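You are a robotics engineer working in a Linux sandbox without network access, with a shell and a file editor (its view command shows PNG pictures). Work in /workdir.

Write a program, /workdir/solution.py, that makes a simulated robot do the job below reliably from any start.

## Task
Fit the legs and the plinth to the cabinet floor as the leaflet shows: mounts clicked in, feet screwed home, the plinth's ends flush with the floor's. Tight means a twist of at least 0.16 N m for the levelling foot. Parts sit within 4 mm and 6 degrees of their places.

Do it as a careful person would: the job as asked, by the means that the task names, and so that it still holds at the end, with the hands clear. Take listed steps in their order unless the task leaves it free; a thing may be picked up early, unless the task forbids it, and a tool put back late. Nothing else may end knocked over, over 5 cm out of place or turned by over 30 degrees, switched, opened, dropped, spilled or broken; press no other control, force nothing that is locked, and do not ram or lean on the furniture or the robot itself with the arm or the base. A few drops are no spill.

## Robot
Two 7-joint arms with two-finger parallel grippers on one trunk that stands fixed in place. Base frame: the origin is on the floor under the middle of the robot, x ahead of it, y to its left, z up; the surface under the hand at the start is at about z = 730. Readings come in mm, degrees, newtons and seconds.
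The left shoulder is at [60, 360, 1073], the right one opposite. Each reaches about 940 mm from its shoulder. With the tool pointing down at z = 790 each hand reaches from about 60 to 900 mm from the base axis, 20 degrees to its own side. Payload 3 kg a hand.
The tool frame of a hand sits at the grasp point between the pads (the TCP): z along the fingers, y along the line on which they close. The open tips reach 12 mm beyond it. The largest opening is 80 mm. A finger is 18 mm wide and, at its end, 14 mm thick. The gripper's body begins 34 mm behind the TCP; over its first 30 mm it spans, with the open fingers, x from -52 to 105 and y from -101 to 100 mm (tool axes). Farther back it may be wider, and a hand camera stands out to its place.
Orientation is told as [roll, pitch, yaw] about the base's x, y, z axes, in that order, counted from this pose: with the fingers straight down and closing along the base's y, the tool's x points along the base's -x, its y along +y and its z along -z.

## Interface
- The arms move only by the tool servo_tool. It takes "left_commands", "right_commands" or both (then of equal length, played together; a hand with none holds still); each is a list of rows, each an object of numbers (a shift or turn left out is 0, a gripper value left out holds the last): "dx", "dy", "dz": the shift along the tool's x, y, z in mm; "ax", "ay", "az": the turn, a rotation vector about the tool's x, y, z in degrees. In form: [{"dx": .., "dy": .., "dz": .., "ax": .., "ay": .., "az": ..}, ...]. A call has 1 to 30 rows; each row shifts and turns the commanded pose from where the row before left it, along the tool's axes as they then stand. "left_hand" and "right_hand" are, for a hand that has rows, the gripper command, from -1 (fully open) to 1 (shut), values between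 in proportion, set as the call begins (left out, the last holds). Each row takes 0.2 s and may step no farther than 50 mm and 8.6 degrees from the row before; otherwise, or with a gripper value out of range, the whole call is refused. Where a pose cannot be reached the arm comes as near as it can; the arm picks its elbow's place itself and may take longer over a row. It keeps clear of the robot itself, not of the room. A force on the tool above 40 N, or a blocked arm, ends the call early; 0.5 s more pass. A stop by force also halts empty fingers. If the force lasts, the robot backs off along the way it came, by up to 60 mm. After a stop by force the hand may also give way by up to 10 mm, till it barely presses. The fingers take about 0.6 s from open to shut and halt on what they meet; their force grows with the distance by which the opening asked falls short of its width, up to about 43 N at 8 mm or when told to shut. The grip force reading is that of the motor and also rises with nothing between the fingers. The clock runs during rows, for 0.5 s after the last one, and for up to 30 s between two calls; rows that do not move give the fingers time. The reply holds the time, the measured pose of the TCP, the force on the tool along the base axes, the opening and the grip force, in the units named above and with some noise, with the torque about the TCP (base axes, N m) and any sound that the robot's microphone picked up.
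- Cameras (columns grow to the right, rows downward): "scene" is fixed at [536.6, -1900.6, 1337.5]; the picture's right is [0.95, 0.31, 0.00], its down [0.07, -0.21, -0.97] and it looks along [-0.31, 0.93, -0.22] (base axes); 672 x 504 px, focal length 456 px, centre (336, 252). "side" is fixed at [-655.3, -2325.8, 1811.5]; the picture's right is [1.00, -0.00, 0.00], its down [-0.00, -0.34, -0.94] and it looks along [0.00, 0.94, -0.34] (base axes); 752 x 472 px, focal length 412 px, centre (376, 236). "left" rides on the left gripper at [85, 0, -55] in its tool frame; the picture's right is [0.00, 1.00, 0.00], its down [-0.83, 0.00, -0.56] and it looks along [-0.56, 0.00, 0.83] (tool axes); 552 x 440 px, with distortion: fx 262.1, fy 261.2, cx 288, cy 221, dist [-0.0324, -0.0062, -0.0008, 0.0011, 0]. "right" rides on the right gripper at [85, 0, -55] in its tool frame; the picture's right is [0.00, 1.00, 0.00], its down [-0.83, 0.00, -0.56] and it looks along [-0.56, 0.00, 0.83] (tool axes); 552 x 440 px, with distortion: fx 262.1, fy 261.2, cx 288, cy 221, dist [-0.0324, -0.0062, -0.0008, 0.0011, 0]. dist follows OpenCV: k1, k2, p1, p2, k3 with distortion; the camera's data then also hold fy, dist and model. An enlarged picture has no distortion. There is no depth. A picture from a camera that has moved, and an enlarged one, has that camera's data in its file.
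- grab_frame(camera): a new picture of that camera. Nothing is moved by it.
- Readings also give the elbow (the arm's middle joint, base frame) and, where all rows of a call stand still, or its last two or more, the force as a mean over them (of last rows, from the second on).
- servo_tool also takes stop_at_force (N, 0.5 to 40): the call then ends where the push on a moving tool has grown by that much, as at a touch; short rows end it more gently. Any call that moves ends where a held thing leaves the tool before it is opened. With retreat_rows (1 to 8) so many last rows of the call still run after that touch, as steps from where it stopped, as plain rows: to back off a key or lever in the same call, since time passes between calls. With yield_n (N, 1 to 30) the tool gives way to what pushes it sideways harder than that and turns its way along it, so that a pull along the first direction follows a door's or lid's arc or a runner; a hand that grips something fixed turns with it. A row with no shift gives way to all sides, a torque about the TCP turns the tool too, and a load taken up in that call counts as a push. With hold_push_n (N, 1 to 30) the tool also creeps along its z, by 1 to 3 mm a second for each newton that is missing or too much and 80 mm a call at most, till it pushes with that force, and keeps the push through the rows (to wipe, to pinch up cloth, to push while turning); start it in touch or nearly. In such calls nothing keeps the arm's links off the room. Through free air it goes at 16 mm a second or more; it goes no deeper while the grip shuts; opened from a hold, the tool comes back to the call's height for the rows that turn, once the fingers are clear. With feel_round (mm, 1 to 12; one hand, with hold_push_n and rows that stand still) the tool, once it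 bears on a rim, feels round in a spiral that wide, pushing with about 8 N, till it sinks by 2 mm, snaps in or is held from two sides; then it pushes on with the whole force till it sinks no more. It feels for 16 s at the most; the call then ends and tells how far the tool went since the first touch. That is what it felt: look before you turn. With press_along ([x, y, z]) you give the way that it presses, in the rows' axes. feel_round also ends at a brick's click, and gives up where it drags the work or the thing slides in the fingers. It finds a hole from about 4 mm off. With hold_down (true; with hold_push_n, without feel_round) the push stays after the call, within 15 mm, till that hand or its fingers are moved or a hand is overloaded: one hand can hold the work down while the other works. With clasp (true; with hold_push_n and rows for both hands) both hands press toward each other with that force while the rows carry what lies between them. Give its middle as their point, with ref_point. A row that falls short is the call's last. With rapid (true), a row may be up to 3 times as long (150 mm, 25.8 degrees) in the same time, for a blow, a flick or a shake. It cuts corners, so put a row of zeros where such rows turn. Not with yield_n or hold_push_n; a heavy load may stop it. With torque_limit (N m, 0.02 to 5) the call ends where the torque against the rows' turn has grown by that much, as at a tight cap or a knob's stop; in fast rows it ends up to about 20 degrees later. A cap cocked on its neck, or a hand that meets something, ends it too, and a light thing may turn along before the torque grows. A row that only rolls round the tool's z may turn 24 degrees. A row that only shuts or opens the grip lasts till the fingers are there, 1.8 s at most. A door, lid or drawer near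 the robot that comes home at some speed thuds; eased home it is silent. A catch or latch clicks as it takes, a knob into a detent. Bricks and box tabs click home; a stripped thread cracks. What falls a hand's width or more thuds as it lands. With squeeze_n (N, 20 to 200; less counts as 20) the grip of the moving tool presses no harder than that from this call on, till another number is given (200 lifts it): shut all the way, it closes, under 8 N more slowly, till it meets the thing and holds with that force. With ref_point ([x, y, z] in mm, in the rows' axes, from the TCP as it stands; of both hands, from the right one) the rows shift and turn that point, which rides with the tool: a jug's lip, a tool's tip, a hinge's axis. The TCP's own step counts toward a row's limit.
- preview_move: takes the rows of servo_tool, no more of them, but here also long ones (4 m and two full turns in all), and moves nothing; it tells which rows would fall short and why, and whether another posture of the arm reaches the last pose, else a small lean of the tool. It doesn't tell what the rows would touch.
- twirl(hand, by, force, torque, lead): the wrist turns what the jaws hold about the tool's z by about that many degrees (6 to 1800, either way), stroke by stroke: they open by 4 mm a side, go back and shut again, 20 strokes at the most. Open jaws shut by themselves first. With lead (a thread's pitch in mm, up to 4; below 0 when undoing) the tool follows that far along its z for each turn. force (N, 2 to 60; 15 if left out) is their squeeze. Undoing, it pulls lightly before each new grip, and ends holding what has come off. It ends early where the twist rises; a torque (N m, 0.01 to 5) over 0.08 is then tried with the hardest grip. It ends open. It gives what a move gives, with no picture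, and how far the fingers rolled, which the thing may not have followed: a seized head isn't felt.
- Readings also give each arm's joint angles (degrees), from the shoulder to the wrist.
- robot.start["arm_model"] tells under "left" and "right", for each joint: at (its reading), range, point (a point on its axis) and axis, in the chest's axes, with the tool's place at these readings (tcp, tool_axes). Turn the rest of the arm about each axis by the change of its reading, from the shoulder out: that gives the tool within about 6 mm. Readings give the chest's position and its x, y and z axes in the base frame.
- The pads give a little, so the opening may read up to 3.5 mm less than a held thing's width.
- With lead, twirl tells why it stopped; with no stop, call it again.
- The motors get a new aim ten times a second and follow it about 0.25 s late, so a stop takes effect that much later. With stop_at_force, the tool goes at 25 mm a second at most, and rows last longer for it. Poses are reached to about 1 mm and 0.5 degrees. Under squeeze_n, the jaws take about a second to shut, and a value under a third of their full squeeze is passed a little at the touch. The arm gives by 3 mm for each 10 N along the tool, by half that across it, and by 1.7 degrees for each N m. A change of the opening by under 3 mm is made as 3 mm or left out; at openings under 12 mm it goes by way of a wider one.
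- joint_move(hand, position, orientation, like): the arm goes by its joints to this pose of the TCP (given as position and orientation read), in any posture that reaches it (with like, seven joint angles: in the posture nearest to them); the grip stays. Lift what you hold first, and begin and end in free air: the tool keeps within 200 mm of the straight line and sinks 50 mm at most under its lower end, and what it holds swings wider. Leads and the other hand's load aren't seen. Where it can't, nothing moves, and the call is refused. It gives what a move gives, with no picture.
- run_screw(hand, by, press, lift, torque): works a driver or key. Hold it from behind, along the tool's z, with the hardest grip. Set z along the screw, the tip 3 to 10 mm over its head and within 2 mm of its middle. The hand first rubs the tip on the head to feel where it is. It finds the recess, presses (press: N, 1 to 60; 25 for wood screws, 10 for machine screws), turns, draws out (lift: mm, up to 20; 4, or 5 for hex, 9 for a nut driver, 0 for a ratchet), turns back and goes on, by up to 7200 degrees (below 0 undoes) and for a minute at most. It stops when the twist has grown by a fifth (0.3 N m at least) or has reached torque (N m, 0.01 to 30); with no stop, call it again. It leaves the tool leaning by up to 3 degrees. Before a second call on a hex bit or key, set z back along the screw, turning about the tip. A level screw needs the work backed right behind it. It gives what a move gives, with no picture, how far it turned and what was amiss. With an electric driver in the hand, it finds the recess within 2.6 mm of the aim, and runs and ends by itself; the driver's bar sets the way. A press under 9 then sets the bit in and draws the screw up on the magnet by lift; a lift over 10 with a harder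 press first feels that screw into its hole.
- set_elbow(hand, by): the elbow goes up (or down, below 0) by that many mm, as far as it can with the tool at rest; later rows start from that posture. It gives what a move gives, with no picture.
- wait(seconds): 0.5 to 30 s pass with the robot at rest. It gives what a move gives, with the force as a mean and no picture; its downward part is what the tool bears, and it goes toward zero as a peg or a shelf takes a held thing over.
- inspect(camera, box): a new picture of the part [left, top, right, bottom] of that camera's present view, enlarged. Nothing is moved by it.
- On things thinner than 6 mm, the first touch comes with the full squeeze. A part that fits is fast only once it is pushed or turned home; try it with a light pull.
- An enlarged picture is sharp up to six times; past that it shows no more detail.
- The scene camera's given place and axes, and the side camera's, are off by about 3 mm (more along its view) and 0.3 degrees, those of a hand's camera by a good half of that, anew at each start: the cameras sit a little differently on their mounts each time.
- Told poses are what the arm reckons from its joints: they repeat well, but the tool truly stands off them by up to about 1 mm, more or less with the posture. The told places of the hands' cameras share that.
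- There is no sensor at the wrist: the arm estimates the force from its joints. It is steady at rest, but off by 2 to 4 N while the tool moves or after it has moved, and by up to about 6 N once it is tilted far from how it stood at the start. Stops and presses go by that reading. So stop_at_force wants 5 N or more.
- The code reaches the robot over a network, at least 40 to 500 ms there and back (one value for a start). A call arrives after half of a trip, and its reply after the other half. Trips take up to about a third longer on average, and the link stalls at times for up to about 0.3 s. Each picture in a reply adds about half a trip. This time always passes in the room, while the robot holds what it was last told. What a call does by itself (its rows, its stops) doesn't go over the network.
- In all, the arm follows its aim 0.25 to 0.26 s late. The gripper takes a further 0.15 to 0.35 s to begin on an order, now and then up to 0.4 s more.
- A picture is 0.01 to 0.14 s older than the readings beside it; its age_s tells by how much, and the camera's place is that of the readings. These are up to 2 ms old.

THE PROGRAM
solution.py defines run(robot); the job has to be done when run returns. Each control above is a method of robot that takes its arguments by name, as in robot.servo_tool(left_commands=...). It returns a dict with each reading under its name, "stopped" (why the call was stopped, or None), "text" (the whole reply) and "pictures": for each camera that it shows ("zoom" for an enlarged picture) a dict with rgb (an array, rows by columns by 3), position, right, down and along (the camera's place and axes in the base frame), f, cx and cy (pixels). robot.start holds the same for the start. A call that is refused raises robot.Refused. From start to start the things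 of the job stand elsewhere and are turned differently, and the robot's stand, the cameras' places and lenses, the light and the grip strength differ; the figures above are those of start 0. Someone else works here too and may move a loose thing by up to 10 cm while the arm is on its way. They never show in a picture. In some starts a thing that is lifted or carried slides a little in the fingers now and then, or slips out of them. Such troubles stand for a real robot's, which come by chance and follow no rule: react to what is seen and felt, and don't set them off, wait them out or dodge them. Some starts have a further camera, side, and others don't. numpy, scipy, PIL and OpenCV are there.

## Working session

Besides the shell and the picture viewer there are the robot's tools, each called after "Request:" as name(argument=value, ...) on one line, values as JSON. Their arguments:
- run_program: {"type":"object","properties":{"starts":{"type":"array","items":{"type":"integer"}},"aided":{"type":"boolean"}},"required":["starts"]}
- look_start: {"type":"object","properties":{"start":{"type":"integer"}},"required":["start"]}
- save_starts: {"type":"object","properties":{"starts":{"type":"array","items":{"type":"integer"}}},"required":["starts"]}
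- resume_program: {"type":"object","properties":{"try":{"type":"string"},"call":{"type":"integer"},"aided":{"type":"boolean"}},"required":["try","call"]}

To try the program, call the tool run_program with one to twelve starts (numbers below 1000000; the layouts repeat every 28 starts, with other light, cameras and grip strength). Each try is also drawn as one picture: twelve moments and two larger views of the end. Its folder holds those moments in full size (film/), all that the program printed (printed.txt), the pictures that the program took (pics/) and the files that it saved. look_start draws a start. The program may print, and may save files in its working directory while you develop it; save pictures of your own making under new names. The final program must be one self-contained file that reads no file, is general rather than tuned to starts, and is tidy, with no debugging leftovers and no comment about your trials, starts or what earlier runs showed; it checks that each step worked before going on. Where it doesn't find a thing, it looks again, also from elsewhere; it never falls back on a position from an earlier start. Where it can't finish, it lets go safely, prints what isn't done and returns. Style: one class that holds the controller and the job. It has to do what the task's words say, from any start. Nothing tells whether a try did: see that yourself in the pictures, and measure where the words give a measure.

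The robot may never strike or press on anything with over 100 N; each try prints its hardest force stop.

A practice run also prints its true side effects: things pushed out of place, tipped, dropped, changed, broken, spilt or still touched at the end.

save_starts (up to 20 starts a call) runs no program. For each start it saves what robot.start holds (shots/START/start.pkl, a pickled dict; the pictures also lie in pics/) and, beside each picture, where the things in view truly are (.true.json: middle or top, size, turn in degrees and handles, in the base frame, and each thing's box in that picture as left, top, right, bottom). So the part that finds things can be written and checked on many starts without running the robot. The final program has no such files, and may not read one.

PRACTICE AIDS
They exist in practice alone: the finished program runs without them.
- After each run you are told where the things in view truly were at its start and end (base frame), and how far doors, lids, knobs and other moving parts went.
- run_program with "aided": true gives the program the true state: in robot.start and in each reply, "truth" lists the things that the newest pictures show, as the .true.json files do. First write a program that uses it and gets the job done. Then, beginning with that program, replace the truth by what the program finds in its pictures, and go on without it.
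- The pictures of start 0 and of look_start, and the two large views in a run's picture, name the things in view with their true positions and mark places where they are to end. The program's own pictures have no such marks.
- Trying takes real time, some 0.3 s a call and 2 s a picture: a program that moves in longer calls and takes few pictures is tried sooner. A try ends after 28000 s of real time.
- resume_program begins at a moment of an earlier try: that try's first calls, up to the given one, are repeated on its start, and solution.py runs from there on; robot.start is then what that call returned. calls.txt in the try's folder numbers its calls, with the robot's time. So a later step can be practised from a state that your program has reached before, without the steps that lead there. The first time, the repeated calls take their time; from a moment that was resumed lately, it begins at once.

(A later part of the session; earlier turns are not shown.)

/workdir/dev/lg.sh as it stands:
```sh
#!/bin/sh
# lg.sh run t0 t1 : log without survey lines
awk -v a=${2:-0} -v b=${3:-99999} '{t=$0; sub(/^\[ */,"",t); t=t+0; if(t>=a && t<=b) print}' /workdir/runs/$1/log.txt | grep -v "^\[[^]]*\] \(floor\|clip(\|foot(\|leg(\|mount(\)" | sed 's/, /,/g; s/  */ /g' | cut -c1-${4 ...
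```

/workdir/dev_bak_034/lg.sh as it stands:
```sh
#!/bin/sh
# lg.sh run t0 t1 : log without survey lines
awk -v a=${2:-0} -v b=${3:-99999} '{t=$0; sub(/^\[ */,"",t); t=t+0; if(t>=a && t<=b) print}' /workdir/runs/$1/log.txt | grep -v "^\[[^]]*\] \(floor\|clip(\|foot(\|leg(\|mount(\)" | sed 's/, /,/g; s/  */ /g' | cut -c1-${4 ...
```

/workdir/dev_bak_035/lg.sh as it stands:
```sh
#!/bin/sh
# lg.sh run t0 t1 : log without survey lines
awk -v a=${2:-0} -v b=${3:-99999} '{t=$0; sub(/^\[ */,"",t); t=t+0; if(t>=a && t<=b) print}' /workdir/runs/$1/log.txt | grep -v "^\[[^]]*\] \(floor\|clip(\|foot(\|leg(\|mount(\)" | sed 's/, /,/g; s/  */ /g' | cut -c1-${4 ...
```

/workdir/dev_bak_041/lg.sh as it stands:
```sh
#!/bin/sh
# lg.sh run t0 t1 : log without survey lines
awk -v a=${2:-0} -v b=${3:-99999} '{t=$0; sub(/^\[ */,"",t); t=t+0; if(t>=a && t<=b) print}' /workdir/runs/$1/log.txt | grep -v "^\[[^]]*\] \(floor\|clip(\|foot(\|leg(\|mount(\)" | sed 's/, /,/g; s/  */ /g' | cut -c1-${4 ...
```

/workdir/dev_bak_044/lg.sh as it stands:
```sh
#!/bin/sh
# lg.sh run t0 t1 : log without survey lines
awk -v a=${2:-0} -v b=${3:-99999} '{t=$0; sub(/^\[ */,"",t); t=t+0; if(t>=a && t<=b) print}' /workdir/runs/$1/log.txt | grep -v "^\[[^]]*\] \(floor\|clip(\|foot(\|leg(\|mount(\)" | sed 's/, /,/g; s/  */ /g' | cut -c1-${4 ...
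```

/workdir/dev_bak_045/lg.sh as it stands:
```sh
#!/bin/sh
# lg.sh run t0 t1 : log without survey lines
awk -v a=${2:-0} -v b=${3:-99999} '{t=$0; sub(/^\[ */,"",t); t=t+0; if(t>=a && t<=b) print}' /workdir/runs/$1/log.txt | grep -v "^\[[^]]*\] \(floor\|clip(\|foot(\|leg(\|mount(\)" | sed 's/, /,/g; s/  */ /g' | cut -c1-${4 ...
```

Request:
run_program(starts=[47,54,55,49,28,30,31,34,35,40,42,48], aided=true)

```text
start 47: the program ran to its end; ended at 1397 s after 558 calls; force stops 0; side effects: none; picture: runs/048_start47/film.png
truly, at the start (base frame, mm): cabinet leg middle [762.0, -457.0, 769.0], turned -37.0 degrees; cabinet leg middle [834.0, -228.0, 769.0], turned 154.0 degrees; cabinet leg middle [682.0, -467.0, 769.0], turned 89.0 degrees; cabinet leg middle [929.0, -307.0, 769.0], turned 162.0 degrees; plinth clip middle [594.0, 296.0, 747.0], turned -177.0 degrees; plinth clip middle [485.0, 113.0, 747.0], turned 90.0 degrees; plinth board middle [838.0, -35.0, 778.0], turned -81.0 degrees; leg mount middle [599.0, 186.0, 747.0], turned 16.0 degrees; levelling foot middle [464.0, -235.0, 744.0], turned 168.0 degrees; leg mount middle [439.0, 4.0, 747.0], turned 1.0 degrees; levelling foot middle [526.0, -452.0, 744.0], turned 65.0 degrees; leg mount middle [575.0, 420.0, 747.0], turned -43.0 degrees; levelling foot middle [821.0, -387.0, 744.0], turned -15.0 degrees; leg mount middle [773.0, 187.0, 754.0], turned -83.0 degrees; levelling foot middle [463.0, -111.0, 744.0], turned -105.0 degrees; leg board middle [661.0, -325.0, 740.0], turned -90.0 degrees
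truly, at the end (base frame, mm): cabinet leg middle [691.0, -162.0, 798.0], turned 1.0 degrees; cabinet leg middle [596.0, 62.0, 798.0], turned -180.0 degrees; cabinet leg middle [692.0, 62.0, 798.0], turned 180.0 degrees; cabinet leg middle [596.0, -162.0, 798.0], turned -178.0 degrees; plinth clip middle [583.0, 62.0, 776.0], turned -90.0 degrees; plinth clip middle [582.0, -162.0, 776.0], turned -90.0 degrees; plinth board middle [559.0, -50.0, 804.0], turned -90.0 degrees; leg mount middle [596.0, -162.0, 763.0], turned -90.0 degrees; levelling foot middle [692.0, 62.0, 838.0], turned -171.0 degrees; leg mount middle [691.0, -162.0, 763.0], turned -90.0 degrees; levelling foot middle [691.0, -162.0, 838.0], turned 81.0 degrees; leg mount middle [692.0, 62.0, 763.0], turned -90.0 degrees; levelling foot middle [596.0, 62.0, 838.0], turned 29.0 degrees; leg mount middle [596.0, 62.0, 763.0], turned -90.0 degrees; levelling foot middle [596.0, -162.0, 838.0], turned -94.0 degrees; leg board middle [661.0, -325.0, 740.0], turned -90.0 degrees
truly, parts that move: way bar (green end pushed in: it drives in; red: o slides from -5 (shut) to 5 (open) mm: 5 at the start, 5 to 5 on the way, 5 at the end
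[1397] Done.

start 54: the program ran to its end; ended at 1872 s after 867 calls; force stops 0; side effects: none; picture: runs/048_start54/film.png
truly, at the start (base frame, mm): cabinet leg middle [614.0, -130.0, 769.0], turned -91.0 degrees; cabinet leg middle [543.0, -128.0, 769.0], turned 172.0 degrees; cabinet leg middle [905.0, -85.0, 769.0], turned 98.0 degrees; cabinet leg middle [377.0, -348.0, 769.0], turned -165.0 degrees; plinth clip middle [524.0, 340.0, 747.0], turned -164.0 degrees; plinth clip middle [444.0, 354.0, 747.0], turned -2.0 degrees; plinth board middle [736.0, 48.0, 778.0], turned -92.0 degrees; leg mount middle [467.0, 456.0, 747.0], turned 39.0 degrees; levelling foot middle [419.0, -105.0, 744.0], turned -133.0 degrees; leg mount middle [423.0, 225.0, 747.0], turned -74.0 degrees; levelling foot middle [478.0, -356.0, 744.0], turned 36.0 degrees; leg mount middle [670.0, 503.0, 747.0], turned 162.0 degrees; levelling foot middle [838.0, -4.0, 744.0], turned -12.0 degrees; leg mount middle [715.0, 276.0, 754.0], turned -81.0 degrees; levelling foot middle [804.0, -335.0, 744.0], turned 180.0 degrees; leg board middle [611.0, -225.0, 740.0], turned -90.0 degrees
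truly, at the end (base frame, mm): cabinet leg middle [642.0, 162.0, 798.0], turned -89.0 degrees; cabinet leg middle [642.0, -62.0, 798.0], turned -179.0 degrees; cabinet leg middle [547.0, 162.0, 798.0], turned -2.0 degrees; cabinet leg middle [547.0, -62.0, 798.0], turned -88.0 degrees; plinth clip middle [533.0, 162.0, 776.0], turned -90.0 degrees; plinth clip middle [533.0, -62.0, 776.0], turned -90.0 degrees; plinth board middle [509.0, 50.0, 805.0], turned -90.0 degrees; leg mount middle [642.0, 162.0, 763.0], turned 90.0 degrees; levelling foot middle [642.0, -62.0, 838.0], turned -121.0 degrees; leg mount middle [641.0, -62.0, 763.0], turned -90.0 degrees; levelling foot middle [546.0, -62.0, 838.0], turned 50.0 degrees; leg mount middle [546.0, -62.0, 763.0], turned 90.0 degrees; levelling foot middle [546.0, 162.0, 838.0], turned -11.0 degrees; leg mount middle [547.0, 162.0, 763.0], turned -90.0 degrees; levelling foot middle [642.0, 162.0, 838.0], turned -130.0 degrees; leg board middle [611.0, -225.0, 740.0], turned -90.0 degrees
[1871] Done.

start 55: the program ran to its end; ended at 1434 s after 699 calls; force stops 0; side effects: none; picture: runs/048_start55/film.png
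truly, at the start (base frame, mm): cabinet leg middle [855.0, 62.0, 769.0], turned 151.0 degrees; cabinet leg middle [938.0, -322.0, 769.0], turned 178.0 degrees; cabinet leg middle [889.0, -75.0, 769.0], turned -125.0 degrees; cabinet leg middle [854.0, -251.0, 769.0], turned -23.0 degrees; plinth clip middle [512.0, 156.0, 747.0], turned -170.0 degrees; plinth clip middle [468.0, 277.0, 747.0], turned 87.0 degrees; plinth board middle [786.0, -45.0, 778.0], turned -92.0 degrees; leg mount middle [441.0, 112.0, 747.0], turned -171.0 degrees; levelling foot middle [427.0, -368.0, 744.0], turned 25.0 degrees; leg mount middle [630.0, 386.0, 747.0], turned 72.0 degrees; levelling foot middle [575.0, -479.0, 744.0], turned 66.0 degrees; leg mount middle [767.0, 399.0, 747.0], turned -47.0 degrees; levelling foot middle [693.0, -461.0, 744.0], turned -10.0 degrees; leg mount middle [740.0, 164.0, 754.0], turned -93.0 degrees; levelling foot middle [448.0, -213.0, 744.0], turned 13.0 degrees; mount board middle [701.0, 210.0, 739.0], turned -93.0 degrees
truly, at the end (base frame, mm): cabinet leg middle [596.0, 62.0, 798.0], turned 92.0 degrees; cabinet leg middle [691.0, 62.0, 798.0], turned -89.0 degrees; cabinet leg middle [692.0, -162.0, 798.0], turned 1.0 degrees; cabinet leg middle [597.0, -162.0, 798.0], turned 92.0 degrees; plinth clip middle [583.0, 62.0, 776.0], turned -90.0 degrees; plinth clip middle [583.0, -162.0, 776.0], turned -90.0 degrees; plinth board middle [559.0, -49.0, 804.0], turned -90.0 degrees; leg mount middle [692.0, -162.0, 763.0], turned 90.0 degrees; levelling foot middle [596.0, 62.0, 838.0], turned 66.0 degrees; leg mount middle [691.0, 62.0, 763.0], turned 90.0 degrees; levelling foot middle [691.0, 62.0, 838.0], turned 137.0 degrees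; leg mount middle [596.0, 62.0, 763.0], turned -90.0 degrees; levelling foot middle [692.0, -162.0, 838.0], turned 43.0 degrees; leg mount middle [596.0, -162.0, 763.0], turned -90.0 degrees; levelling foot middle [597.0, -162.0, 838.0], turned 21.0 degrees; cabinet floor middle [637.0, -50.0, 747.0], turned -90.0 degrees
[1434] Done.

start 49: the program ran to its end; ended at 1440 s after 665 calls; force stops 0; side effects: none; picture: runs/048_start49/film.png
truly, at the start (base frame, mm): cabinet leg middle [831.0, -275.0, 769.0], turned -26.0 degrees; cabinet leg middle [811.0, -213.0, 769.0], turned -92.0 degrees; cabinet leg middle [822.0, -126.0, 769.0], turned 31.0 degrees; cabinet leg middle [782.0, -360.0, 769.0], turned 137.0 degrees; plinth clip middle [519.0, 303.0, 747.0], turned 163.0 degrees; plinth clip middle [411.0, 312.0, 747.0], turned 153.0 degrees; plinth board middle [723.0, -7.0, 778.0], turned -92.0 degrees; leg mount middle [396.0, 30.0, 747.0], turned 172.0 degrees; levelling foot middle [378.0, -301.0, 744.0], turned -24.0 degrees; leg mount middle [353.0, 207.0, 747.0], turned -72.0 degrees; levelling foot middle [563.0, -373.0, 746.0], turned 9.0 degrees; leg mount middle [657.0, 439.0, 747.0], turned 117.0 degrees; levelling foot middle [616.0, -456.0, 744.0], turned -146.0 degrees; leg mount middle [858.0, 5.0, 747.0], turned -173.0 degrees; levelling foot middle [350.0, -153.0, 744.0], turned -59.0 degrees; cabinet floor middle [586.0, 0.0, 747.0], turned -90.0 degrees
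truly, at the end (base frame, mm): cabinet leg middle [546.0, -112.0, 798.0], turned -1.0 degrees; cabinet leg middle [641.0, 112.0, 798.0], turned -89.0 degrees; cabinet leg middle [546.0, 112.0, 798.0], turned 92.0 degrees; cabinet leg middle [642.0, -112.0, 798.0], turned 180.0 degrees; plinth clip middle [533.0, -112.0, 776.0], turned -90.0 degrees; plinth clip middle [533.0, 112.0, 776.0], turned -90.0 degrees; plinth board middle [509.0, 0.0, 804.0], turned -90.0 degrees; leg mount middle [641.0, -112.0, 763.0], turned 90.0 degrees; levelling foot middle [546.0, -112.0, 838.0], turned -11.0 degrees; leg mount middle [547.0, 112.0, 763.0], turned -90.0 degrees; levelling foot middle [546.0, 112.0, 838.0], turned -173.0 degrees; leg mount middle [546.0, -112.0, 763.0], turned 90.0 degrees; levelling foot middle [642.0, -112.0, 838.0], turned -90.0 degrees; leg mount middle [642.0, 112.0, 763.0], turned -90.0 degrees; levelling foot middle [641.0, 112.0, 838.0], turned -46.0 degrees; cabinet floor middle [586.0, 0.0, 747.0], turned -90.0 degrees
[1440] Done.

start 28: the program ran to its end; ended at 509 s after 338 calls; force stops 0; side effects: none; picture: runs/048_start28/film.png
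truly, at the start (base frame, mm): cabinet leg middle [787.0, -51.0, 769.0], turned -41.0 degrees; cabinet leg middle [831.0, 137.0, 769.0], turned 18.0 degrees; cabinet leg middle [634.0, -33.0, 769.0], turned 106.0 degrees; cabinet leg middle [891.0, -49.0, 769.0], turned -10.0 degrees; plinth clip middle [471.0, 469.0, 747.0], turned -102.0 degrees; plinth clip middle [392.0, 269.0, 747.0], turned 45.0 degrees; plinth board middle [727.0, 181.0, 778.0], turned -90.0 degrees; leg mount middle [577.0, 581.0, 747.0], turned -27.0 degrees; levelling foot middle [876.0, -165.0, 744.0], turned 160.0 degrees; leg mount middle [403.0, 183.0, 747.0], turned 175.0 degrees; levelling foot middle [357.0, -243.0, 744.0], turned 48.0 degrees; leg mount middle [399.0, 384.0, 747.0], turned -74.0 degrees; levelling foot middle [528.0, -266.0, 744.0], turned -128.0 degrees; leg mount middle [688.0, 608.0, 747.0], turned 121.0 degrees; levelling foot middle [419.0, -105.0, 744.0], turned 150.0 degrees; leg board middle [611.0, -125.0, 740.0], turned -90.0 degrees
truly, at the end (base frame, mm): cabinet leg middle [787.0, -51.0, 769.0], turned -41.0 degrees; cabinet leg middle [831.0, 137.0, 769.0], turned 18.0 degrees; cabinet leg middle [634.0, -33.0, 769.0], turned 106.0 degrees; cabinet leg middle [891.0, -49.0, 769.0], turned -10.0 degrees; plinth clip middle [471.0, 469.0, 747.0], turned -102.0 degrees; plinth clip middle [392.0, 269.0, 747.0], turned 45.0 degrees; plinth board middle [727.0, 181.0, 778.0], turned -90.0 degrees; leg mount middle [546.0, 38.0, 763.0], turned -90.0 degrees; levelling foot middle [876.0, -165.0, 744.0], turned 160.0 degrees; leg mount middle [641.0, 262.0, 763.0], turned 90.0 degrees; levelling foot middle [357.0, -243.0, 744.0], turned 48.0 degrees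; leg mount middle [455.0, 393.0, 747.0], turned -75.0 degrees; levelling foot middle [528.0, -266.0, 744.0], turned -128.0 degrees; leg mount middle [546.0, 262.0, 763.0], turned 90.0 degrees; levelling foot middle [419.0, -105.0, 744.0], turned 150.0 degrees; mount board middle [661.0, 435.0, 739.0], turned -90.0 degrees
[507] Not done: mount, clip, clip, leg, leg, leg, leg, foot, foot, foot, foot, plinth

start 30: the program ran to its end; ended at 1936 s after 887 calls; force stops 0; side effects: none; picture: runs/048_start30/film.png
truly, at the start (base frame, mm): cabinet leg middle [322.0, -127.0, 769.0], turned 15.0 degrees; cabinet leg middle [854.0, -138.0, 769.0], turned 37.0 degrees; cabinet leg middle [575.0, -411.0, 769.0], turned 171.0 degrees; cabinet leg middle [800.0, -171.0, 769.0], turned -97.0 degrees; plinth clip middle [606.0, 497.0, 747.0], turned 115.0 degrees; plinth clip middle [444.0, 407.0, 747.0], turned -171.0 degrees; plinth board middle [721.0, 63.0, 778.0], turned -93.0 degrees; leg mount middle [567.0, 270.0, 748.0], turned 88.0 degrees; levelling foot middle [395.0, -255.0, 744.0], turned -70.0 degrees; leg mount middle [365.0, 145.0, 747.0], turned 90.0 degrees; levelling foot middle [378.0, 62.0, 744.0], turned 60.0 degrees; leg mount middle [332.0, 295.0, 747.0], turned -132.0 degrees; levelling foot middle [841.0, 0.0, 744.0], turned 81.0 degrees; leg mount middle [703.0, 291.0, 754.0], turned -90.0 degrees; levelling foot middle [420.0, -40.0, 744.0], turned -171.0 degrees; leg board middle [611.0, -225.0, 740.0], turned -90.0 degrees
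truly, at the end (base frame, mm): cabinet leg middle [642.0, 162.0, 798.0], turned 91.0 degrees; cabinet leg middle [547.0, 162.0, 798.0], turned 179.0 degrees; cabinet leg middle [546.0, -62.0, 798.0], turned 92.0 degrees; cabinet leg middle [641.0, -62.0, 798.0], turned -89.0 degrees; plinth clip middle [532.0, 162.0, 776.0], turned -90.0 degrees; plinth clip middle [533.0, -62.0, 776.0], turned -90.0 degrees; plinth board middle [509.0, 51.0, 804.0], turned -90.0 degrees; leg mount middle [641.0, -62.0, 763.0], turned -90.0 degrees; levelling foot middle [547.0, 162.0, 838.0], turned -20.0 degrees; leg mount middle [642.0, 162.0, 763.0], turned 90.0 degrees; levelling foot middle [642.0, 162.0, 838.0], turned 62.0 degrees; leg mount middle [547.0, 162.0, 763.0], turned -90.0 degrees; levelling foot middle [546.0, -62.0, 838.0], turned -33.0 degrees; leg mount middle [546.0, -62.0, 763.0], turned -90.0 degrees; levelling foot middle [641.0, -62.0, 838.0], turned -161.0 degrees; leg board middle [611.0, -225.0, 740.0], turned -90.0 degrees
truly, parts that move: way bar (green end pushed in: it drives in; red: o slides from -5 (shut) to 5 (open) mm: 5 at the start, 5 to 5 on the way, 5 at the end; electric cross screwdriver shaft turns from 0 (shut) to 360 (open) degrees: 0 at the start, 0 to 0 on the way, 0 at the end
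[1936] Done.

start 31: the program ran to its end; ended at 1503 s after 712 calls; force stops 0; side effects: none; picture: runs/048_start31/film.png
truly, at the start (base frame, mm): cabinet leg middle [444.0, -265.0, 769.0], turned -155.0 degrees; cabinet leg middle [707.0, -507.0, 769.0], turned 142.0 degrees; cabinet leg middle [905.0, -192.0, 769.0], turned 94.0 degrees; cabinet leg middle [761.0, -365.0, 775.0], turned -90.0 degrees; plinth clip middle [476.0, 190.0, 747.0], turned -168.0 degrees; plinth clip middle [449.0, 10.0, 747.0], turned 177.0 degrees; plinth board middle [776.0, -63.0, 778.0], turned -91.0 degrees; leg mount middle [793.0, 210.0, 748.0], turned -90.0 degrees; levelling foot middle [445.0, -108.0, 744.0], turned 158.0 degrees; leg mount middle [587.0, 397.0, 747.0], turned 174.0 degrees; levelling foot middle [421.0, -413.0, 744.0], turned 110.0 degrees; leg mount middle [707.0, 414.0, 747.0], turned -10.0 degrees; levelling foot middle [575.0, -470.0, 744.0], turned -151.0 degrees; leg mount middle [896.0, -87.0, 747.0], turned 180.0 degrees; levelling foot middle [916.0, -271.0, 744.0], turned 100.0 degrees; cabinet floor middle [636.0, -50.0, 747.0], turned -90.0 degrees
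truly, at the end (base frame, mm): cabinet leg middle [596.0, 62.0, 798.0], turned -92.0 degrees; cabinet leg middle [691.0, -162.0, 798.0], turned -180.0 degrees; cabinet leg middle [597.0, -162.0, 798.0], turned 91.0 degrees; cabinet leg middle [691.0, 62.0, 798.0], turned 0.0 degrees; plinth clip middle [582.0, -162.0, 776.0], turned -90.0 degrees; plinth clip middle [583.0, 62.0, 776.0], turned -90.0 degrees; plinth board middle [559.0, -48.0, 804.0], turned -90.0 degrees; leg mount middle [691.0, -162.0, 763.0], turned 90.0 degrees; levelling foot middle [691.0, -162.0, 838.0], turned 149.0 degrees; leg mount middle [691.0, 62.0, 763.0], turned -91.0 degrees; levelling foot middle [596.0, 62.0, 838.0], turned 157.0 degrees; leg mount middle [596.0, -162.0, 763.0], turned -90.0 degrees; levelling foot middle [691.0, 62.0, 838.0], turned -61.0 degrees; leg mount middle [596.0, 62.0, 763.0], turned 90.0 degrees; levelling foot middle [597.0, -162.0, 838.0], turned -164.0 degrees; cabinet floor middle [636.0, -50.0, 747.0], turned -90.0 degrees
[1503] Done.

start 34: the program ran to its end; ended at 1589 s after 710 calls; force stops 0; side effects: none; picture: runs/048_start34/film.png
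truly, at the start (base frame, mm): cabinet leg middle [595.0, -454.0, 769.0], turned 97.0 degrees; cabinet leg middle [699.0, -481.0, 769.0], turned -108.0 degrees; cabinet leg middle [459.0, -155.0, 769.0], turned -5.0 degrees; cabinet leg middle [856.0, -152.0, 769.0], turned -169.0 degrees; plinth clip middle [566.0, 311.0, 747.0], turned -80.0 degrees; plinth clip middle [466.0, 100.0, 747.0], turned 51.0 degrees; plinth board middle [775.0, -76.0, 778.0], turned -94.0 degrees; levelling foot middle [448.0, 6.0, 744.0], turned 91.0 degrees; leg mount middle [570.0, 184.0, 747.0], turned -110.0 degrees; levelling foot middle [873.0, -302.0, 744.0], turned 120.0 degrees; leg mount middle [466.0, 307.0, 747.0], turned 121.0 degrees; levelling foot middle [392.0, -378.0, 744.0], turned -34.0 degrees; leg mount middle [736.0, 402.0, 747.0], turned 99.0 degrees; levelling foot middle [416.0, -228.0, 744.0], turned -60.0 degrees; mount board middle [711.0, 235.0, 739.0], turned -90.0 degrees; cabinet floor middle [636.0, -50.0, 747.0], turned -90.0 degrees
truly, at the end (base frame, mm): cabinet leg middle [596.0, -162.0, 798.0], turned -179.0 degrees; cabinet leg middle [692.0, 62.0, 798.0], turned 1.0 degrees; cabinet leg middle [692.0, -162.0, 798.0], turned 1.0 degrees; cabinet leg middle [596.0, 62.0, 798.0], turned -92.0 degrees; plinth clip middle [582.0, 62.0, 776.0], turned -90.0 degrees; plinth clip middle [583.0, -162.0, 776.0], turned -90.0 degrees; plinth board middle [559.0, -48.0, 804.0], turned -90.0 degrees; leg mount middle [597.0, 62.0, 763.0], turned -90.0 degrees; levelling foot middle [692.0, -162.0, 838.0], turned 94.0 degrees; leg mount middle [691.0, -162.0, 763.0], turned 90.0 degrees; levelling foot middle [692.0, 62.0, 838.0], turned 134.0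 degrees; leg mount middle [596.0, -162.0, 763.0], turned 90.0 degrees; levelling foot middle [596.0, 62.0, 838.0], turned -32.0 degrees; leg mount middle [692.0, 62.0, 763.0], turned 90.0 degrees; levelling foot middle [596.0, -162.0, 838.0], turned -52.0 degrees; cabinet floor middle [636.0, -50.0, 747.0], turned -90.0 degrees
[1589] Done.

start 35: the program ran to its end; ended at 1631 s after 684 calls; force stops 0; side effects: none; picture: runs/048_start35/film.png
truly, at the start (base frame, mm): cabinet leg middle [892.0, -271.0, 769.0], turned 103.0 degrees; cabinet leg middle [406.0, -190.0, 769.0], turned 179.0 degrees; cabinet leg middle [467.0, -188.0, 769.0], turned -4.0 degrees; cabinet leg middle [841.0, -312.0, 769.0], turned 1.0 degrees; plinth clip middle [434.0, 243.0, 747.0], turned 29.0 degrees; plinth clip middle [522.0, 195.0, 747.0], turned -68.0 degrees; plinth board middle [727.0, -58.0, 778.0], turned -96.0 degrees; leg mount middle [408.0, 47.0, 747.0], turned 44.0 degrees; levelling foot middle [383.0, -35.0, 744.0], turned 109.0 degrees; leg mount middle [709.0, 418.0, 747.0], turned 177.0 degrees; levelling foot middle [699.0, -469.0, 744.0], turned -54.0 degrees; leg mount middle [621.0, 382.0, 747.0], turned 140.0 degrees; levelling foot middle [886.0, -124.0, 744.0], turned -81.0 degrees; leg mount middle [304.0, 163.0, 747.0], turned -125.0 degrees; levelling foot middle [560.0, -462.0, 744.0], turned -23.0 degrees; leg board middle [611.0, -325.0, 740.0], turned -90.0 degrees
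truly, at the end (base frame, mm): cabinet leg middle [546.0, 62.0, 798.0], turned -180.0 degrees; cabinet leg middle [547.0, -162.0, 798.0], turned -179.0 degrees; cabinet leg middle [642.0, -162.0, 798.0], turned 0.0 degrees; cabinet leg middle [642.0, 62.0, 798.0], turned 91.0 degrees; plinth clip middle [533.0, 62.0, 776.0], turned -90.0 degrees; plinth clip middle [533.0, -162.0, 776.0], turned -90.0 degrees; plinth board middle [509.0, -49.0, 804.0], turned -90.0 degrees; leg mount middle [546.0, 62.0, 763.0], turned -90.0 degrees; levelling foot middle [642.0, 62.0, 838.0], turned 105.0 degrees; leg mount middle [642.0, -162.0, 763.0], turned -90.0 degrees; levelling foot middle [642.0, -162.0, 838.0], turned -6.0 degrees; leg mount middle [642.0, 62.0, 763.0], turned 90.0 degrees; levelling foot middle [546.0, 62.0, 838.0], turned -68.0 degrees; leg mount middle [546.0, -162.0, 763.0], turned -90.0 degrees; levelling foot middle [547.0, -162.0, 838.0], turned 15.0 degrees; cabinet floor middle [586.0, -50.0, 747.0], turned -90.0 degrees
[1630] Done.

start 40: the program ran to its end; ended at 1436 s after 582 calls; force stops 0; side effects: none; picture: runs/048_start40/film.png
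truly, at the start (base frame, mm): cabinet leg middle [779.0, -266.0, 769.0], turned 180.0 degrees; cabinet leg middle [356.0, -301.0, 769.0], turned -179.0 degrees; cabinet leg middle [711.0, -285.0, 775.0], turned -90.0 degrees; cabinet leg middle [802.0, -96.0, 769.0], turned -90.0 degrees; plinth clip middle [510.0, 240.0, 747.0], turned 22.0 degrees; plinth clip middle [297.0, 269.0, 747.0], turned -19.0 degrees; plinth board middle [726.0, -74.0, 778.0], turned -89.0 degrees; leg mount middle [350.0, 9.0, 747.0], turned -127.0 degrees; levelling foot middle [850.0, -288.0, 744.0], turned -128.0 degrees; leg mount middle [836.0, -22.0, 747.0], turned 134.0 degrees; levelling foot middle [581.0, -461.0, 744.0], turned 85.0 degrees; leg mount middle [519.0, 329.0, 747.0], turned -166.0 degrees; levelling foot middle [356.0, -95.0, 744.0], turned -17.0 degrees; leg mount middle [428.0, 119.0, 747.0], turned -117.0 degrees; levelling foot middle [912.0, -131.0, 744.0], turned 116.0 degrees; leg board middle [611.0, -325.0, 740.0], turned -90.0 degrees
truly, at the end (base frame, mm): cabinet leg middle [641.0, -162.0, 798.0], turned -90.0 degrees; cabinet leg middle [546.0, 62.0, 798.0], turned -178.0 degrees; cabinet leg middle [642.0, 62.0, 798.0], turned 1.0 degrees; cabinet leg middle [546.0, -162.0, 798.0], turned 2.0 degrees; plinth clip middle [533.0, -162.0, 776.0], turned -90.0 degrees; plinth clip middle [533.0, 62.0, 776.0], turned -90.0 degrees; plinth board middle [509.0, -47.0, 804.0], turned -90.0 degrees; leg mount middle [642.0, 62.0, 763.0], turned 90.0 degrees; levelling foot middle [546.0, 62.0, 838.0], turned -88.0 degrees; leg mount middle [546.0, -162.0, 763.0], turned -90.0 degrees; levelling foot middle [641.0, -162.0, 838.0], turned 128.0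 degrees; levelling foot middle [546.0, -162.0, 838.0], turned -18.0 degrees; leg mount middle [641.0, -162.0, 763.0], turned 90.0 degrees; levelling foot middle [642.0, 62.0, 838.0], turned 130.0 degrees; cabinet floor middle [586.0, -50.0, 747.0], turned -90.0 degrees; mount board middle [661.0, 235.0, 739.0], turned -90.0 degrees
[1436] Done.

start 42: the program ran to its end; ended at 2317 s after 959 calls; force stops 0; side effects: none; picture: runs/048_start42/film.png
truly, at the start (base frame, mm): cabinet leg middle [415.0, -342.0, 769.0], turned -85.0 degrees; cabinet leg middle [456.0, -74.0, 769.0], turned 29.0 degrees; cabinet leg middle [725.0, -450.0, 769.0], turned -31.0 degrees; cabinet leg middle [728.0, -227.0, 745.0], turned -89.0 degrees; plinth clip middle [461.0, 299.0, 747.0], turned -163.0 degrees; plinth clip middle [551.0, 156.0, 747.0], turned 120.0 degrees; plinth board middle [785.0, -49.0, 778.0], turned -93.0 degrees; leg mount middle [568.0, 319.0, 747.0], turned -173.0 degrees; levelling foot middle [883.0, -122.0, 744.0], turned 174.0 degrees; leg mount middle [434.0, 204.0, 747.0], turned -152.0 degrees; levelling foot middle [472.0, -267.0, 744.0], turned -38.0 degrees; leg mount middle [633.0, 415.0, 747.0], turned 80.0 degrees; levelling foot middle [492.0, -467.0, 744.0], turned -79.0 degrees; leg mount middle [785.0, 179.0, 754.0], turned -91.0 degrees; levelling foot middle [818.0, -311.0, 746.0], turned 57.0 degrees; cabinet floor middle [636.0, -50.0, 747.0], turned -90.0 degrees
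truly, at the end (base frame, mm): cabinet leg middle [596.0, -162.0, 798.0], turned 1.0 degrees; cabinet leg middle [691.0, -162.0, 798.0], turned 91.0 degrees; cabinet leg middle [691.0, 62.0, 798.0], turned 91.0 degrees; cabinet leg middle [596.0, 62.0, 798.0], turned -2.0 degrees; plinth clip middle [583.0, 62.0, 776.0], turned -90.0 degrees; plinth clip middle [583.0, -162.0, 776.0], turned -90.0 degrees; plinth board middle [559.0, -50.0, 804.0], turned -90.0 degrees; leg mount middle [691.0, 62.0, 763.0], turned -90.0 degrees; levelling foot middle [691.0, -162.0, 838.0], turned -162.0 degrees; leg mount middle [691.0, -162.0, 763.0], turned 90.0 degrees; levelling foot middle [596.0, 62.0, 838.0], turned -6.0 degrees; leg mount middle [596.0, 62.0, 763.0], turned 90.0 degrees; levelling foot middle [691.0, 62.0, 838.0], turned -9.0 degrees; leg mount middle [596.0, -162.0, 763.0], turned -90.0 degrees; levelling foot middle [596.0, -162.0, 838.0], turned 53.0 degrees; cabinet floor middle [636.0, -50.0, 747.0], turned -90.0 degrees
truly, parts that move: way bar (green end pushed in: it drives in; red: o slides from -5 (shut) to 5 (open) mm: 5 at the start, 5 to 5 on the way, 5 at the end; electric cross screwdriver shaft turns from 0 (shut) to 360 (open) degrees: 0 at the start, 0 to 0 on the way, 0 at the end
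[2317] Done.

start 48: the program ran to its end; ended at 1682 s after 751 calls; force stops 0; side effects: none; picture: runs/048_start48/film.png
truly, at the start (base frame, mm): cabinet leg middle [904.0, -201.0, 769.0], turned -90.0 degrees; cabinet leg middle [842.0, -41.0, 769.0], turned 73.0 degrees; cabinet leg middle [779.0, -184.0, 769.0], turned -37.0 degrees; cabinet leg middle [423.0, -252.0, 769.0], turned -112.0 degrees; plinth clip middle [495.0, 289.0, 747.0], turned -149.0 degrees; plinth clip middle [519.0, 196.0, 747.0], turned 169.0 degrees; plinth board middle [718.0, -56.0, 778.0], turned -89.0 degrees; leg mount middle [615.0, 414.0, 747.0], turned 27.0 degrees; levelling foot middle [454.0, -178.0, 744.0], turned 106.0 degrees; leg mount middle [390.0, -81.0, 747.0], turned 23.0 degrees; levelling foot middle [597.0, -493.0, 744.0], turned 48.0 degrees; leg mount middle [433.0, 148.0, 747.0], turned -25.0 degrees; levelling foot middle [825.0, -332.0, 744.0], turned 83.0 degrees; leg mount middle [824.0, 32.0, 747.0], turned 88.0 degrees; levelling foot middle [501.0, -431.0, 746.0], turned -3.0 degrees; cabinet floor middle [586.0, -50.0, 747.0], turned -90.0 degrees
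truly, at the end (base frame, mm): cabinet leg middle [642.0, 63.0, 798.0], turned 92.0 degrees; cabinet leg middle [547.0, 62.0, 798.0], turned 179.0 degrees; cabinet leg middle [642.0, -162.0, 798.0], turned 0.0 degrees; cabinet leg middle [547.0, -162.0, 798.0], turned -90.0 degrees; plinth clip middle [533.0, -162.0, 776.0], turned -90.0 degrees; plinth clip middle [533.0, 62.0, 776.0], turned -89.0 degrees; plinth board middle [509.0, -48.0, 804.0], turned -90.0 degrees; leg mount middle [641.0, 62.0, 763.0], turned 91.0 degrees; levelling foot middle [642.0, 63.0, 838.0], turned 120.0 degrees; leg mount middle [642.0, -162.0, 763.0], turned -90.0 degrees; levelling foot middle [642.0, -162.0, 838.0], turned 49.0 degrees; leg mount middle [546.0, -162.0, 763.0], turned -91.0 degrees; levelling foot middle [547.0, -162.0, 838.0], turned 108.0 degrees; leg mount middle [546.0, 62.0, 762.0], turned 91.0 degrees; levelling foot middle [547.0, 62.0, 838.0], turned 156.0 degrees; cabinet floor middle [587.0, -50.0, 747.0], turned -90.0 degrees
truly, parts that move: way bar (green end pushed in: it drives in; red: o slides from -5 (shut) to 5 (open) mm: 5 at the start, 5 to 5 on the way, 5 at the end
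[1682] Done.
```

```bash
cd /workdir; cp -r dev dev_bak_048; dev/lg.sh 048_start28 0 2000 150 | grep -v "hover\|carry\| held \| seat " | tail -70
```

```text
[ 460s] route [394.8,450.0,1078.6] yaw 180.0 lean 165.8 left hand would fall short: row 2,3,4 (row 2: joint 5,6 at its end (1 is at the shoulder); sho
[ 460s] route [394.8,450.0,1078.6] yaw 180.0 lean 165.8 left hand would fall short: row 3,4,5,6 (row 3: joint 5,6 at its end (1 is at the shoulder); s
[ 460s] route [394.8,450.0,1078.6] yaw 180.0 lean 165.8 left hand would fall short: row 1,2,3,4 (row 1: joint 5,6 at its end (1 is at the shoulder); s
[ 460s] route [394.8,450.0,1078.6] yaw 180.0 lean 165.8 left hand would fall short: row 1,2,3,4,5,6 (row 1: joint 5,6 at its end (1 is at the shoulder
[ 460s] Setback: no free way for the hand.
[ 464s] route [394.8,450.0,1078.6] yaw 180.0 lean 165.8 left hand would fall short: row 2,3,4 (row 2: joint 5,6 at its end (1 is at the shoulder); sho
[ 464s] route [394.8,450.0,1078.6] yaw 180.0 lean 165.8 left hand would fall short: row 3,4,5,6 (row 3: joint 5,6 at its end (1 is at the shoulder); s
[ 464s] route [394.8,450.0,1078.6] yaw 180.0 lean 165.8 left hand would fall short: row 1,2,3,4 (row 1: joint 5,6 at its end (1 is at the shoulder); s
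[ 464s] route [394.8,450.0,1078.6] yaw 180.0 lean 165.8 left hand would fall short: row 1,2,3,4,5,6 (row 1: joint 5,6 at its end (1 is at the shoulder
[ 464s] Setback: no free way for the hand.
[ 468s] route [394.8,450.0,1078.6] yaw 180.0 lean 165.8 left hand would fall short: row 2,3,4 (row 2: joint 5,6 at its end (1 is at the shoulder); sho
[ 468s] route [394.8,450.0,1078.6] yaw 180.0 lean 165.8 left hand would fall short: row 3,4,5,6 (row 3: joint 5,6 at its end (1 is at the shoulder); s
[ 468s] route [394.8,450.0,1078.6] yaw 180.0 lean 165.8 left hand would fall short: row 1,2,3,4 (row 1: joint 5,6 at its end (1 is at the shoulder); s
[ 468s] route [394.8,450.0,1078.6] yaw 180.0 lean 165.8 left hand would fall short: row 1,2,3,4,5,6 (row 1: joint 5,6 at its end (1 is at the shoulder
[ 468s] Setback: no free way for the hand.
[ 471s] route [394.8,450.0,1078.6] yaw 180.0 lean 165.8 left hand would fall short: row 2,3,4 (row 2: joint 5,6 at its end (1 is at the shoulder); sho
[ 471s] route [394.8,450.0,1078.6] yaw 180.0 lean 165.8 left hand would fall short: row 3,4,5,6 (row 3: joint 5,6 at its end (1 is at the shoulder); s
[ 471s] route [394.8,450.0,1078.6] yaw 180.0 lean 165.8 left hand would fall short: row 1,2,3,4 (row 1: joint 5,6 at its end (1 is at the shoulder); s
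[ 471s] route [394.8,450.0,1078.6] yaw 180.0 lean 165.8 left hand would fall short: row 1,2,3,4,5,6 (row 1: joint 5,6 at its end (1 is at the shoulder
[ 471s] Setback: no free way for the hand.
[ 475s] route [394.8,450.0,1078.6] yaw 180.0 lean 165.8 left hand would fall short: row 2,3,4 (row 2: joint 5,6 at its end (1 is at the shoulder); sho
[ 475s] route [394.8,450.0,1078.6] yaw 180.0 lean 165.8 left hand would fall short: row 3,4,5,6 (row 3: joint 5,6 at its end (1 is at the shoulder); s
[ 475s] route [394.8,450.0,1078.6] yaw 180.0 lean 165.8 left hand would fall short: row 1,2,3,4 (row 1: joint 5,6 at its end (1 is at the shoulder); s
[ 475s] route [394.8,450.0,1078.6] yaw 180.0 lean 165.8 left hand would fall short: row 1,2,3,4,5,6 (row 1: joint 5,6 at its end (1 is at the shoulder
[ 475s] Setback: no free way for the hand.
[ 478s] route [394.8,450.0,1078.6] yaw 180.0 lean 165.8 left hand would fall short: row 2,3,4 (row 2: joint 5,6 at its end (1 is at the shoulder); sho
[ 478s] route [394.8,450.0,1078.6] yaw 180.0 lean 165.8 left hand would fall short: row 3,4,5,6 (row 3: joint 5,6 at its end (1 is at the shoulder); s
[ 478s] route [394.8,450.0,1078.6] yaw 180.0 lean 165.8 left hand would fall short: row 1,2,3,4 (row 1: joint 5,6 at its end (1 is at the shoulder); s
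[ 478s] route [394.8,450.0,1078.6] yaw 180.0 lean 165.8 left hand would fall short: row 1,2,3,4,5,6 (row 1: joint 5,6 at its end (1 is at the shoulder
[ 478s] Setback: no free way for the hand.
[ 482s] route [394.8,450.0,1078.6] yaw 180.0 lean 165.8 left hand would fall short: row 2,3,4 (row 2: joint 5,6 at its end (1 is at the shoulder); sho
[ 482s] route [394.8,450.0,1078.6] yaw 180.0 lean 165.8 left hand would fall short: row 3,4,5,6 (row 3: joint 5,6 at its end (1 is at the shoulder); s
[ 482s] route [394.8,450.0,1078.6] yaw 180.0 lean 165.8 left hand would fall short: row 1,2,3,4 (row 1: joint 5,6 at its end (1 is at the shoulder); s
[ 482s] route [394.8,450.0,1078.6] yaw 180.0 lean 165.8 left hand would fall short: row 1,2,3,4,5,6 (row 1: joint 5,6 at its end (1 is at the shoulder
[ 482s] Setback: no free way for the hand.
[ 486s] route [394.8,450.0,1078.6] yaw 180.0 lean 165.8 left hand would fall short: row 2,3,4 (row 2: joint 5,6 at its end (1 is at the shoulder); sho
[ 486s] route [394.8,450.0,1078.6] yaw 180.0 lean 165.8 left hand would fall short: row 3,4,5,6 (row 3: joint 5,6 at its end (1 is at the shoulder); s
[ 486s] route [394.8,450.0,1078.6] yaw 180.0 lean 165.8 left hand would fall short: row 1,2,3,4 (row 1: joint 5,6 at its end (1 is at the shoulder); s
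[ 486s] route [394.8,450.0,1078.6] yaw 180.0 lean 165.8 left hand would fall short: row 1,2,3,4,5,6 (row 1: joint 5,6 at its end (1 is at the shoulder
[ 486s] Setback: no free way for the hand.
[ 489s] route [394.8,450.0,1078.6] yaw 180.0 lean 165.8 left hand would fall short: row 2,3,4 (row 2: joint 5,6 at its end (1 is at the shoulder); sho
[ 489s] route [394.8,450.0,1078.6] yaw 180.0 lean 165.8 left hand would fall short: row 3,4,5,6 (row 3: joint 5,6 at its end (1 is at the shoulder); s
[ 489s] route [394.8,450.0,1078.6] yaw 180.0 lean 165.8 left hand would fall short: row 1,2,3,4 (row 1: joint 5,6 at its end (1 is at the shoulder); s
[ 489s] route [394.8,450.0,1078.6] yaw 180.0 lean 165.8 left hand would fall short: row 1,2,3,4,5,6 (row 1: joint 5,6 at its end (1 is at the shoulder
[ 489s] Setback: no free way for the hand.
[ 493s] route [394.8,450.0,1078.6] yaw 180.0 lean 165.8 left hand would fall short: row 2,3,4 (row 2: joint 5,6 at its end (1 is at the shoulder); sho
[ 493s] route [394.8,450.0,1078.6] yaw 180.0 lean 165.8 left hand would fall short: row 3,4,5,6 (row 3: joint 5,6 at its end (1 is at the shoulder); s
[ 493s] route [394.8,450.0,1078.6] yaw 180.0 lean 165.8 left hand would fall short: row 1,2,3,4 (row 1: joint 5,6 at its end (1 is at the shoulder); s
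[ 493s] route [394.8,450.0,1078.6] yaw 180.0 lean 165.8 left hand would fall short: row 1,2,3,4,5,6 (row 1: joint 5,6 at its end (1 is at the shoulder
[ 493s] Setback: no free way for the hand.
[ 496s] route [394.8,450.0,1078.6] yaw 180.0 lean 165.8 left hand would fall short: row 2,3,4 (row 2: joint 5,6 at its end (1 is at the shoulder); sho
[ 496s] route [394.8,450.0,1078.6] yaw 180.0 lean 165.8 left hand would fall short: row 3,4,5,6 (row 3: joint 5,6 at its end (1 is at the shoulder); s
[ 496s] route [394.8,450.0,1078.6] yaw 180.0 lean 165.8 left hand would fall short: row 1,2,3,4 (row 1: joint 5,6 at its end (1 is at the shoulder); s
[ 496s] route [394.8,450.0,1078.6] yaw 180.0 lean 165.8 left hand would fall short: row 1,2,3,4,5,6 (row 1: joint 5,6 at its end (1 is at the shoulder
[ 496s] Setback: no free way for the hand.
[ 500s] route [394.8,450.0,1078.6] yaw 180.0 lean 165.8 left hand would fall short: row 2,3,4 (row 2: joint 5,6 at its end (1 is at the shoulder); sho
[ 500s] route [394.8,450.0,1078.6] yaw 180.0 lean 165.8 left hand would fall short: row 3,4,5,6 (row 3: joint 5,6 at its end (1 is at the shoulder); s
[ 500s] route [394.8,450.0,1078.6] yaw 180.0 lean 165.8 left hand would fall short: row 1,2,3,4 (row 1: joint 5,6 at its end (1 is at the shoulder); s
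[ 500s] route [394.8,450.0,1078.6] yaw 180.0 lean 165.8 left hand would fall short: row 1,2,3,4,5,6 (row 1: joint 5,6 at its end (1 is at the shoulder
[ 500s] Setback: no free way for the hand.
[ 504s] route [394.8,450.0,1078.6] yaw 180.0 lean 165.8 left hand would fall short: row 2,3,4 (row 2: joint 5,6 at its end (1 is at the shoulder); sho
[ 504s] route [394.8,450.0,1078.6] yaw 180.0 lean 165.8 left hand would fall short: row 3,4,5,6 (row 3: joint 5,6 at its end (1 is at the shoulder); s
[ 504s] route [394.8,450.0,1078.6] yaw 180.0 lean 165.8 left hand would fall short: row 1,2,3,4 (row 1: joint 5,6 at its end (1 is at the shoulder); s
[ 504s] route [394.8,450.0,1078.6] yaw 180.0 lean 165.8 left hand would fall short: row 1,2,3,4,5,6 (row 1: joint 5,6 at its end (1 is at the shoulder
[ 504s] Setback: no free way for the hand.
[ 507s] route [330.0,560.0,1120.0] yaw 100.0 lean 180.0 left hand would fall short: row 3,4,5,6 (row 3: joint 5,6 at its end (1 is at the shoulder); s
[ 507s] route [330.0,560.0,1120.0] yaw 100.0 lean 180.0 left hand would fall short: row 3,4,5,6,7,8,9 (row 3: joint 5,6 at its end (1 is at the should
[ 507s] route [330.0,560.0,1120.0] yaw 100.0 lean 180.0 left hand would fall short: row 1,2,3,4,5,6 (row 1: joint 5,6 at its end (1 is at the shoulder
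[ 507s] route [330.0,560.0,1120.0] yaw 100.0 lean 180.0 left hand would fall short: row 1,2,3,4,5,6,7,8,9 (row 1: joint 5,6 at its end (1 is at the sh
[ 507s] Not done: mount,clip,clip,leg,leg,leg,leg,foot,foot,foot,foot,plinth
```

```bash
cd /workdir && for r in runs/048_*; do echo "== $r unwinds $(grep -c '\] unwind' $r/log.txt) viapark $(grep -c 'by way' $r/log.txt) pops $(grep -c pop $r/log.txt) left $(grep -c 'left the tool' $r/log.txt)"; grep "Setback\|crowd\|shove" $r/log.txt | cut -c1-110 | uniq -f2 -c | head -8; done
```

```text
== runs/048_start28 unwinds 3 viapark 6 pops 0 left 0
      2 [  316s] Setback: the fingers met something on the way to a mount.
     21 [  431s] Setback: no free way for the hand.
== runs/048_start30 unwinds 4 viapark 24 pops 0 left 2
      1 [  264s] Setback: a clip isn't where it was.
      1 [  413s] Setback: the hand has no room to put the clip in place.
      1 [  739s] Setback: the hand met something: stopped in row 15 (right hand): the held thing left the tool; the co
      1 [  967s] shove leg right [590.4, -134.7, 756.6] yaw -90.0 lean 180.0 -> [ 505. -135.  757.]
== runs/048_start31 unwinds 3 viapark 8 pops 0 left 2
      1 [  196s] Setback: the hand met something: stopped in row 3 (right hand): the held thing left the tool; the com
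== runs/048_start34 unwinds 3 viapark 8 pops 0 left 4
      1 [  191s] Setback: the hand met something: stopped in row 5 (left hand): the held thing left the tool; the comm
      1 [ 1294s] Setback: the hand met something: stopped in row 5 (right hand): the held thing left the tool; the com
== runs/048_start35 unwinds 1 viapark 3 pops 0 left 0
      1 [   97s] Setback: the hand has no room to put the mount in place.
== runs/048_start40 unwinds 3 viapark 0 pops 0 left 0
== runs/048_start42 unwinds 3 viapark 0 pops 0 left 0
      2 [  649s] Setback: the leg isn't between the fingers.
      1 [ 1122s] shove leg right [788.8, -237.6, 754.9] yaw 90.0 lean 150.0 -> [ 704. -238.  755.]
      1 [ 1252s] shove leg right [707.2, -232.2, 755.8] yaw 90.0 lean 150.0 -> [ 622. -232.  756.]
      1 [ 1446s] shove leg right [625.4, -230.5, 762.1] yaw 90.0 lean 150.0 -> [ 540. -231.  762.]
== runs/048_start47 unwinds 1 viapark 0 pops 0 left 0
== runs/048_start48 unwinds 3 viapark 3 pops 0 left 2
      1 [   76s] Setback: a mount isn't where it was.
      1 [  838s] Setback: the hand met something: stopped in row 5 (right hand): the held thing left the tool; the com
== runs/048_start49 unwinds 3 viapark 3 pops 0 left 2
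      1 [  257s] Setback: the hand met something: stopped in row 11 (left hand): the held thing left the tool; the com
== runs/048_start54 unwinds 3 viapark 12 pops 0 left 0
      1 [  178s] Setback: a mount isn't where it was.
      1 [  380s] crowd [('foot', [420.0, -102.0, 744.0]), ('leg', [545.0, -127.0, 769.0]), ('leg', [617.0, -130.0, 769
      1 [  594s] Setback: no free way for the hand.
      1 [ 1730s] Setback: the plinth didn't go into its clips.
== runs/048_start55 unwinds 1 viapark 0 pops 0 left 0
      1 [  161s] Setback: a mount isn't where it was.
```

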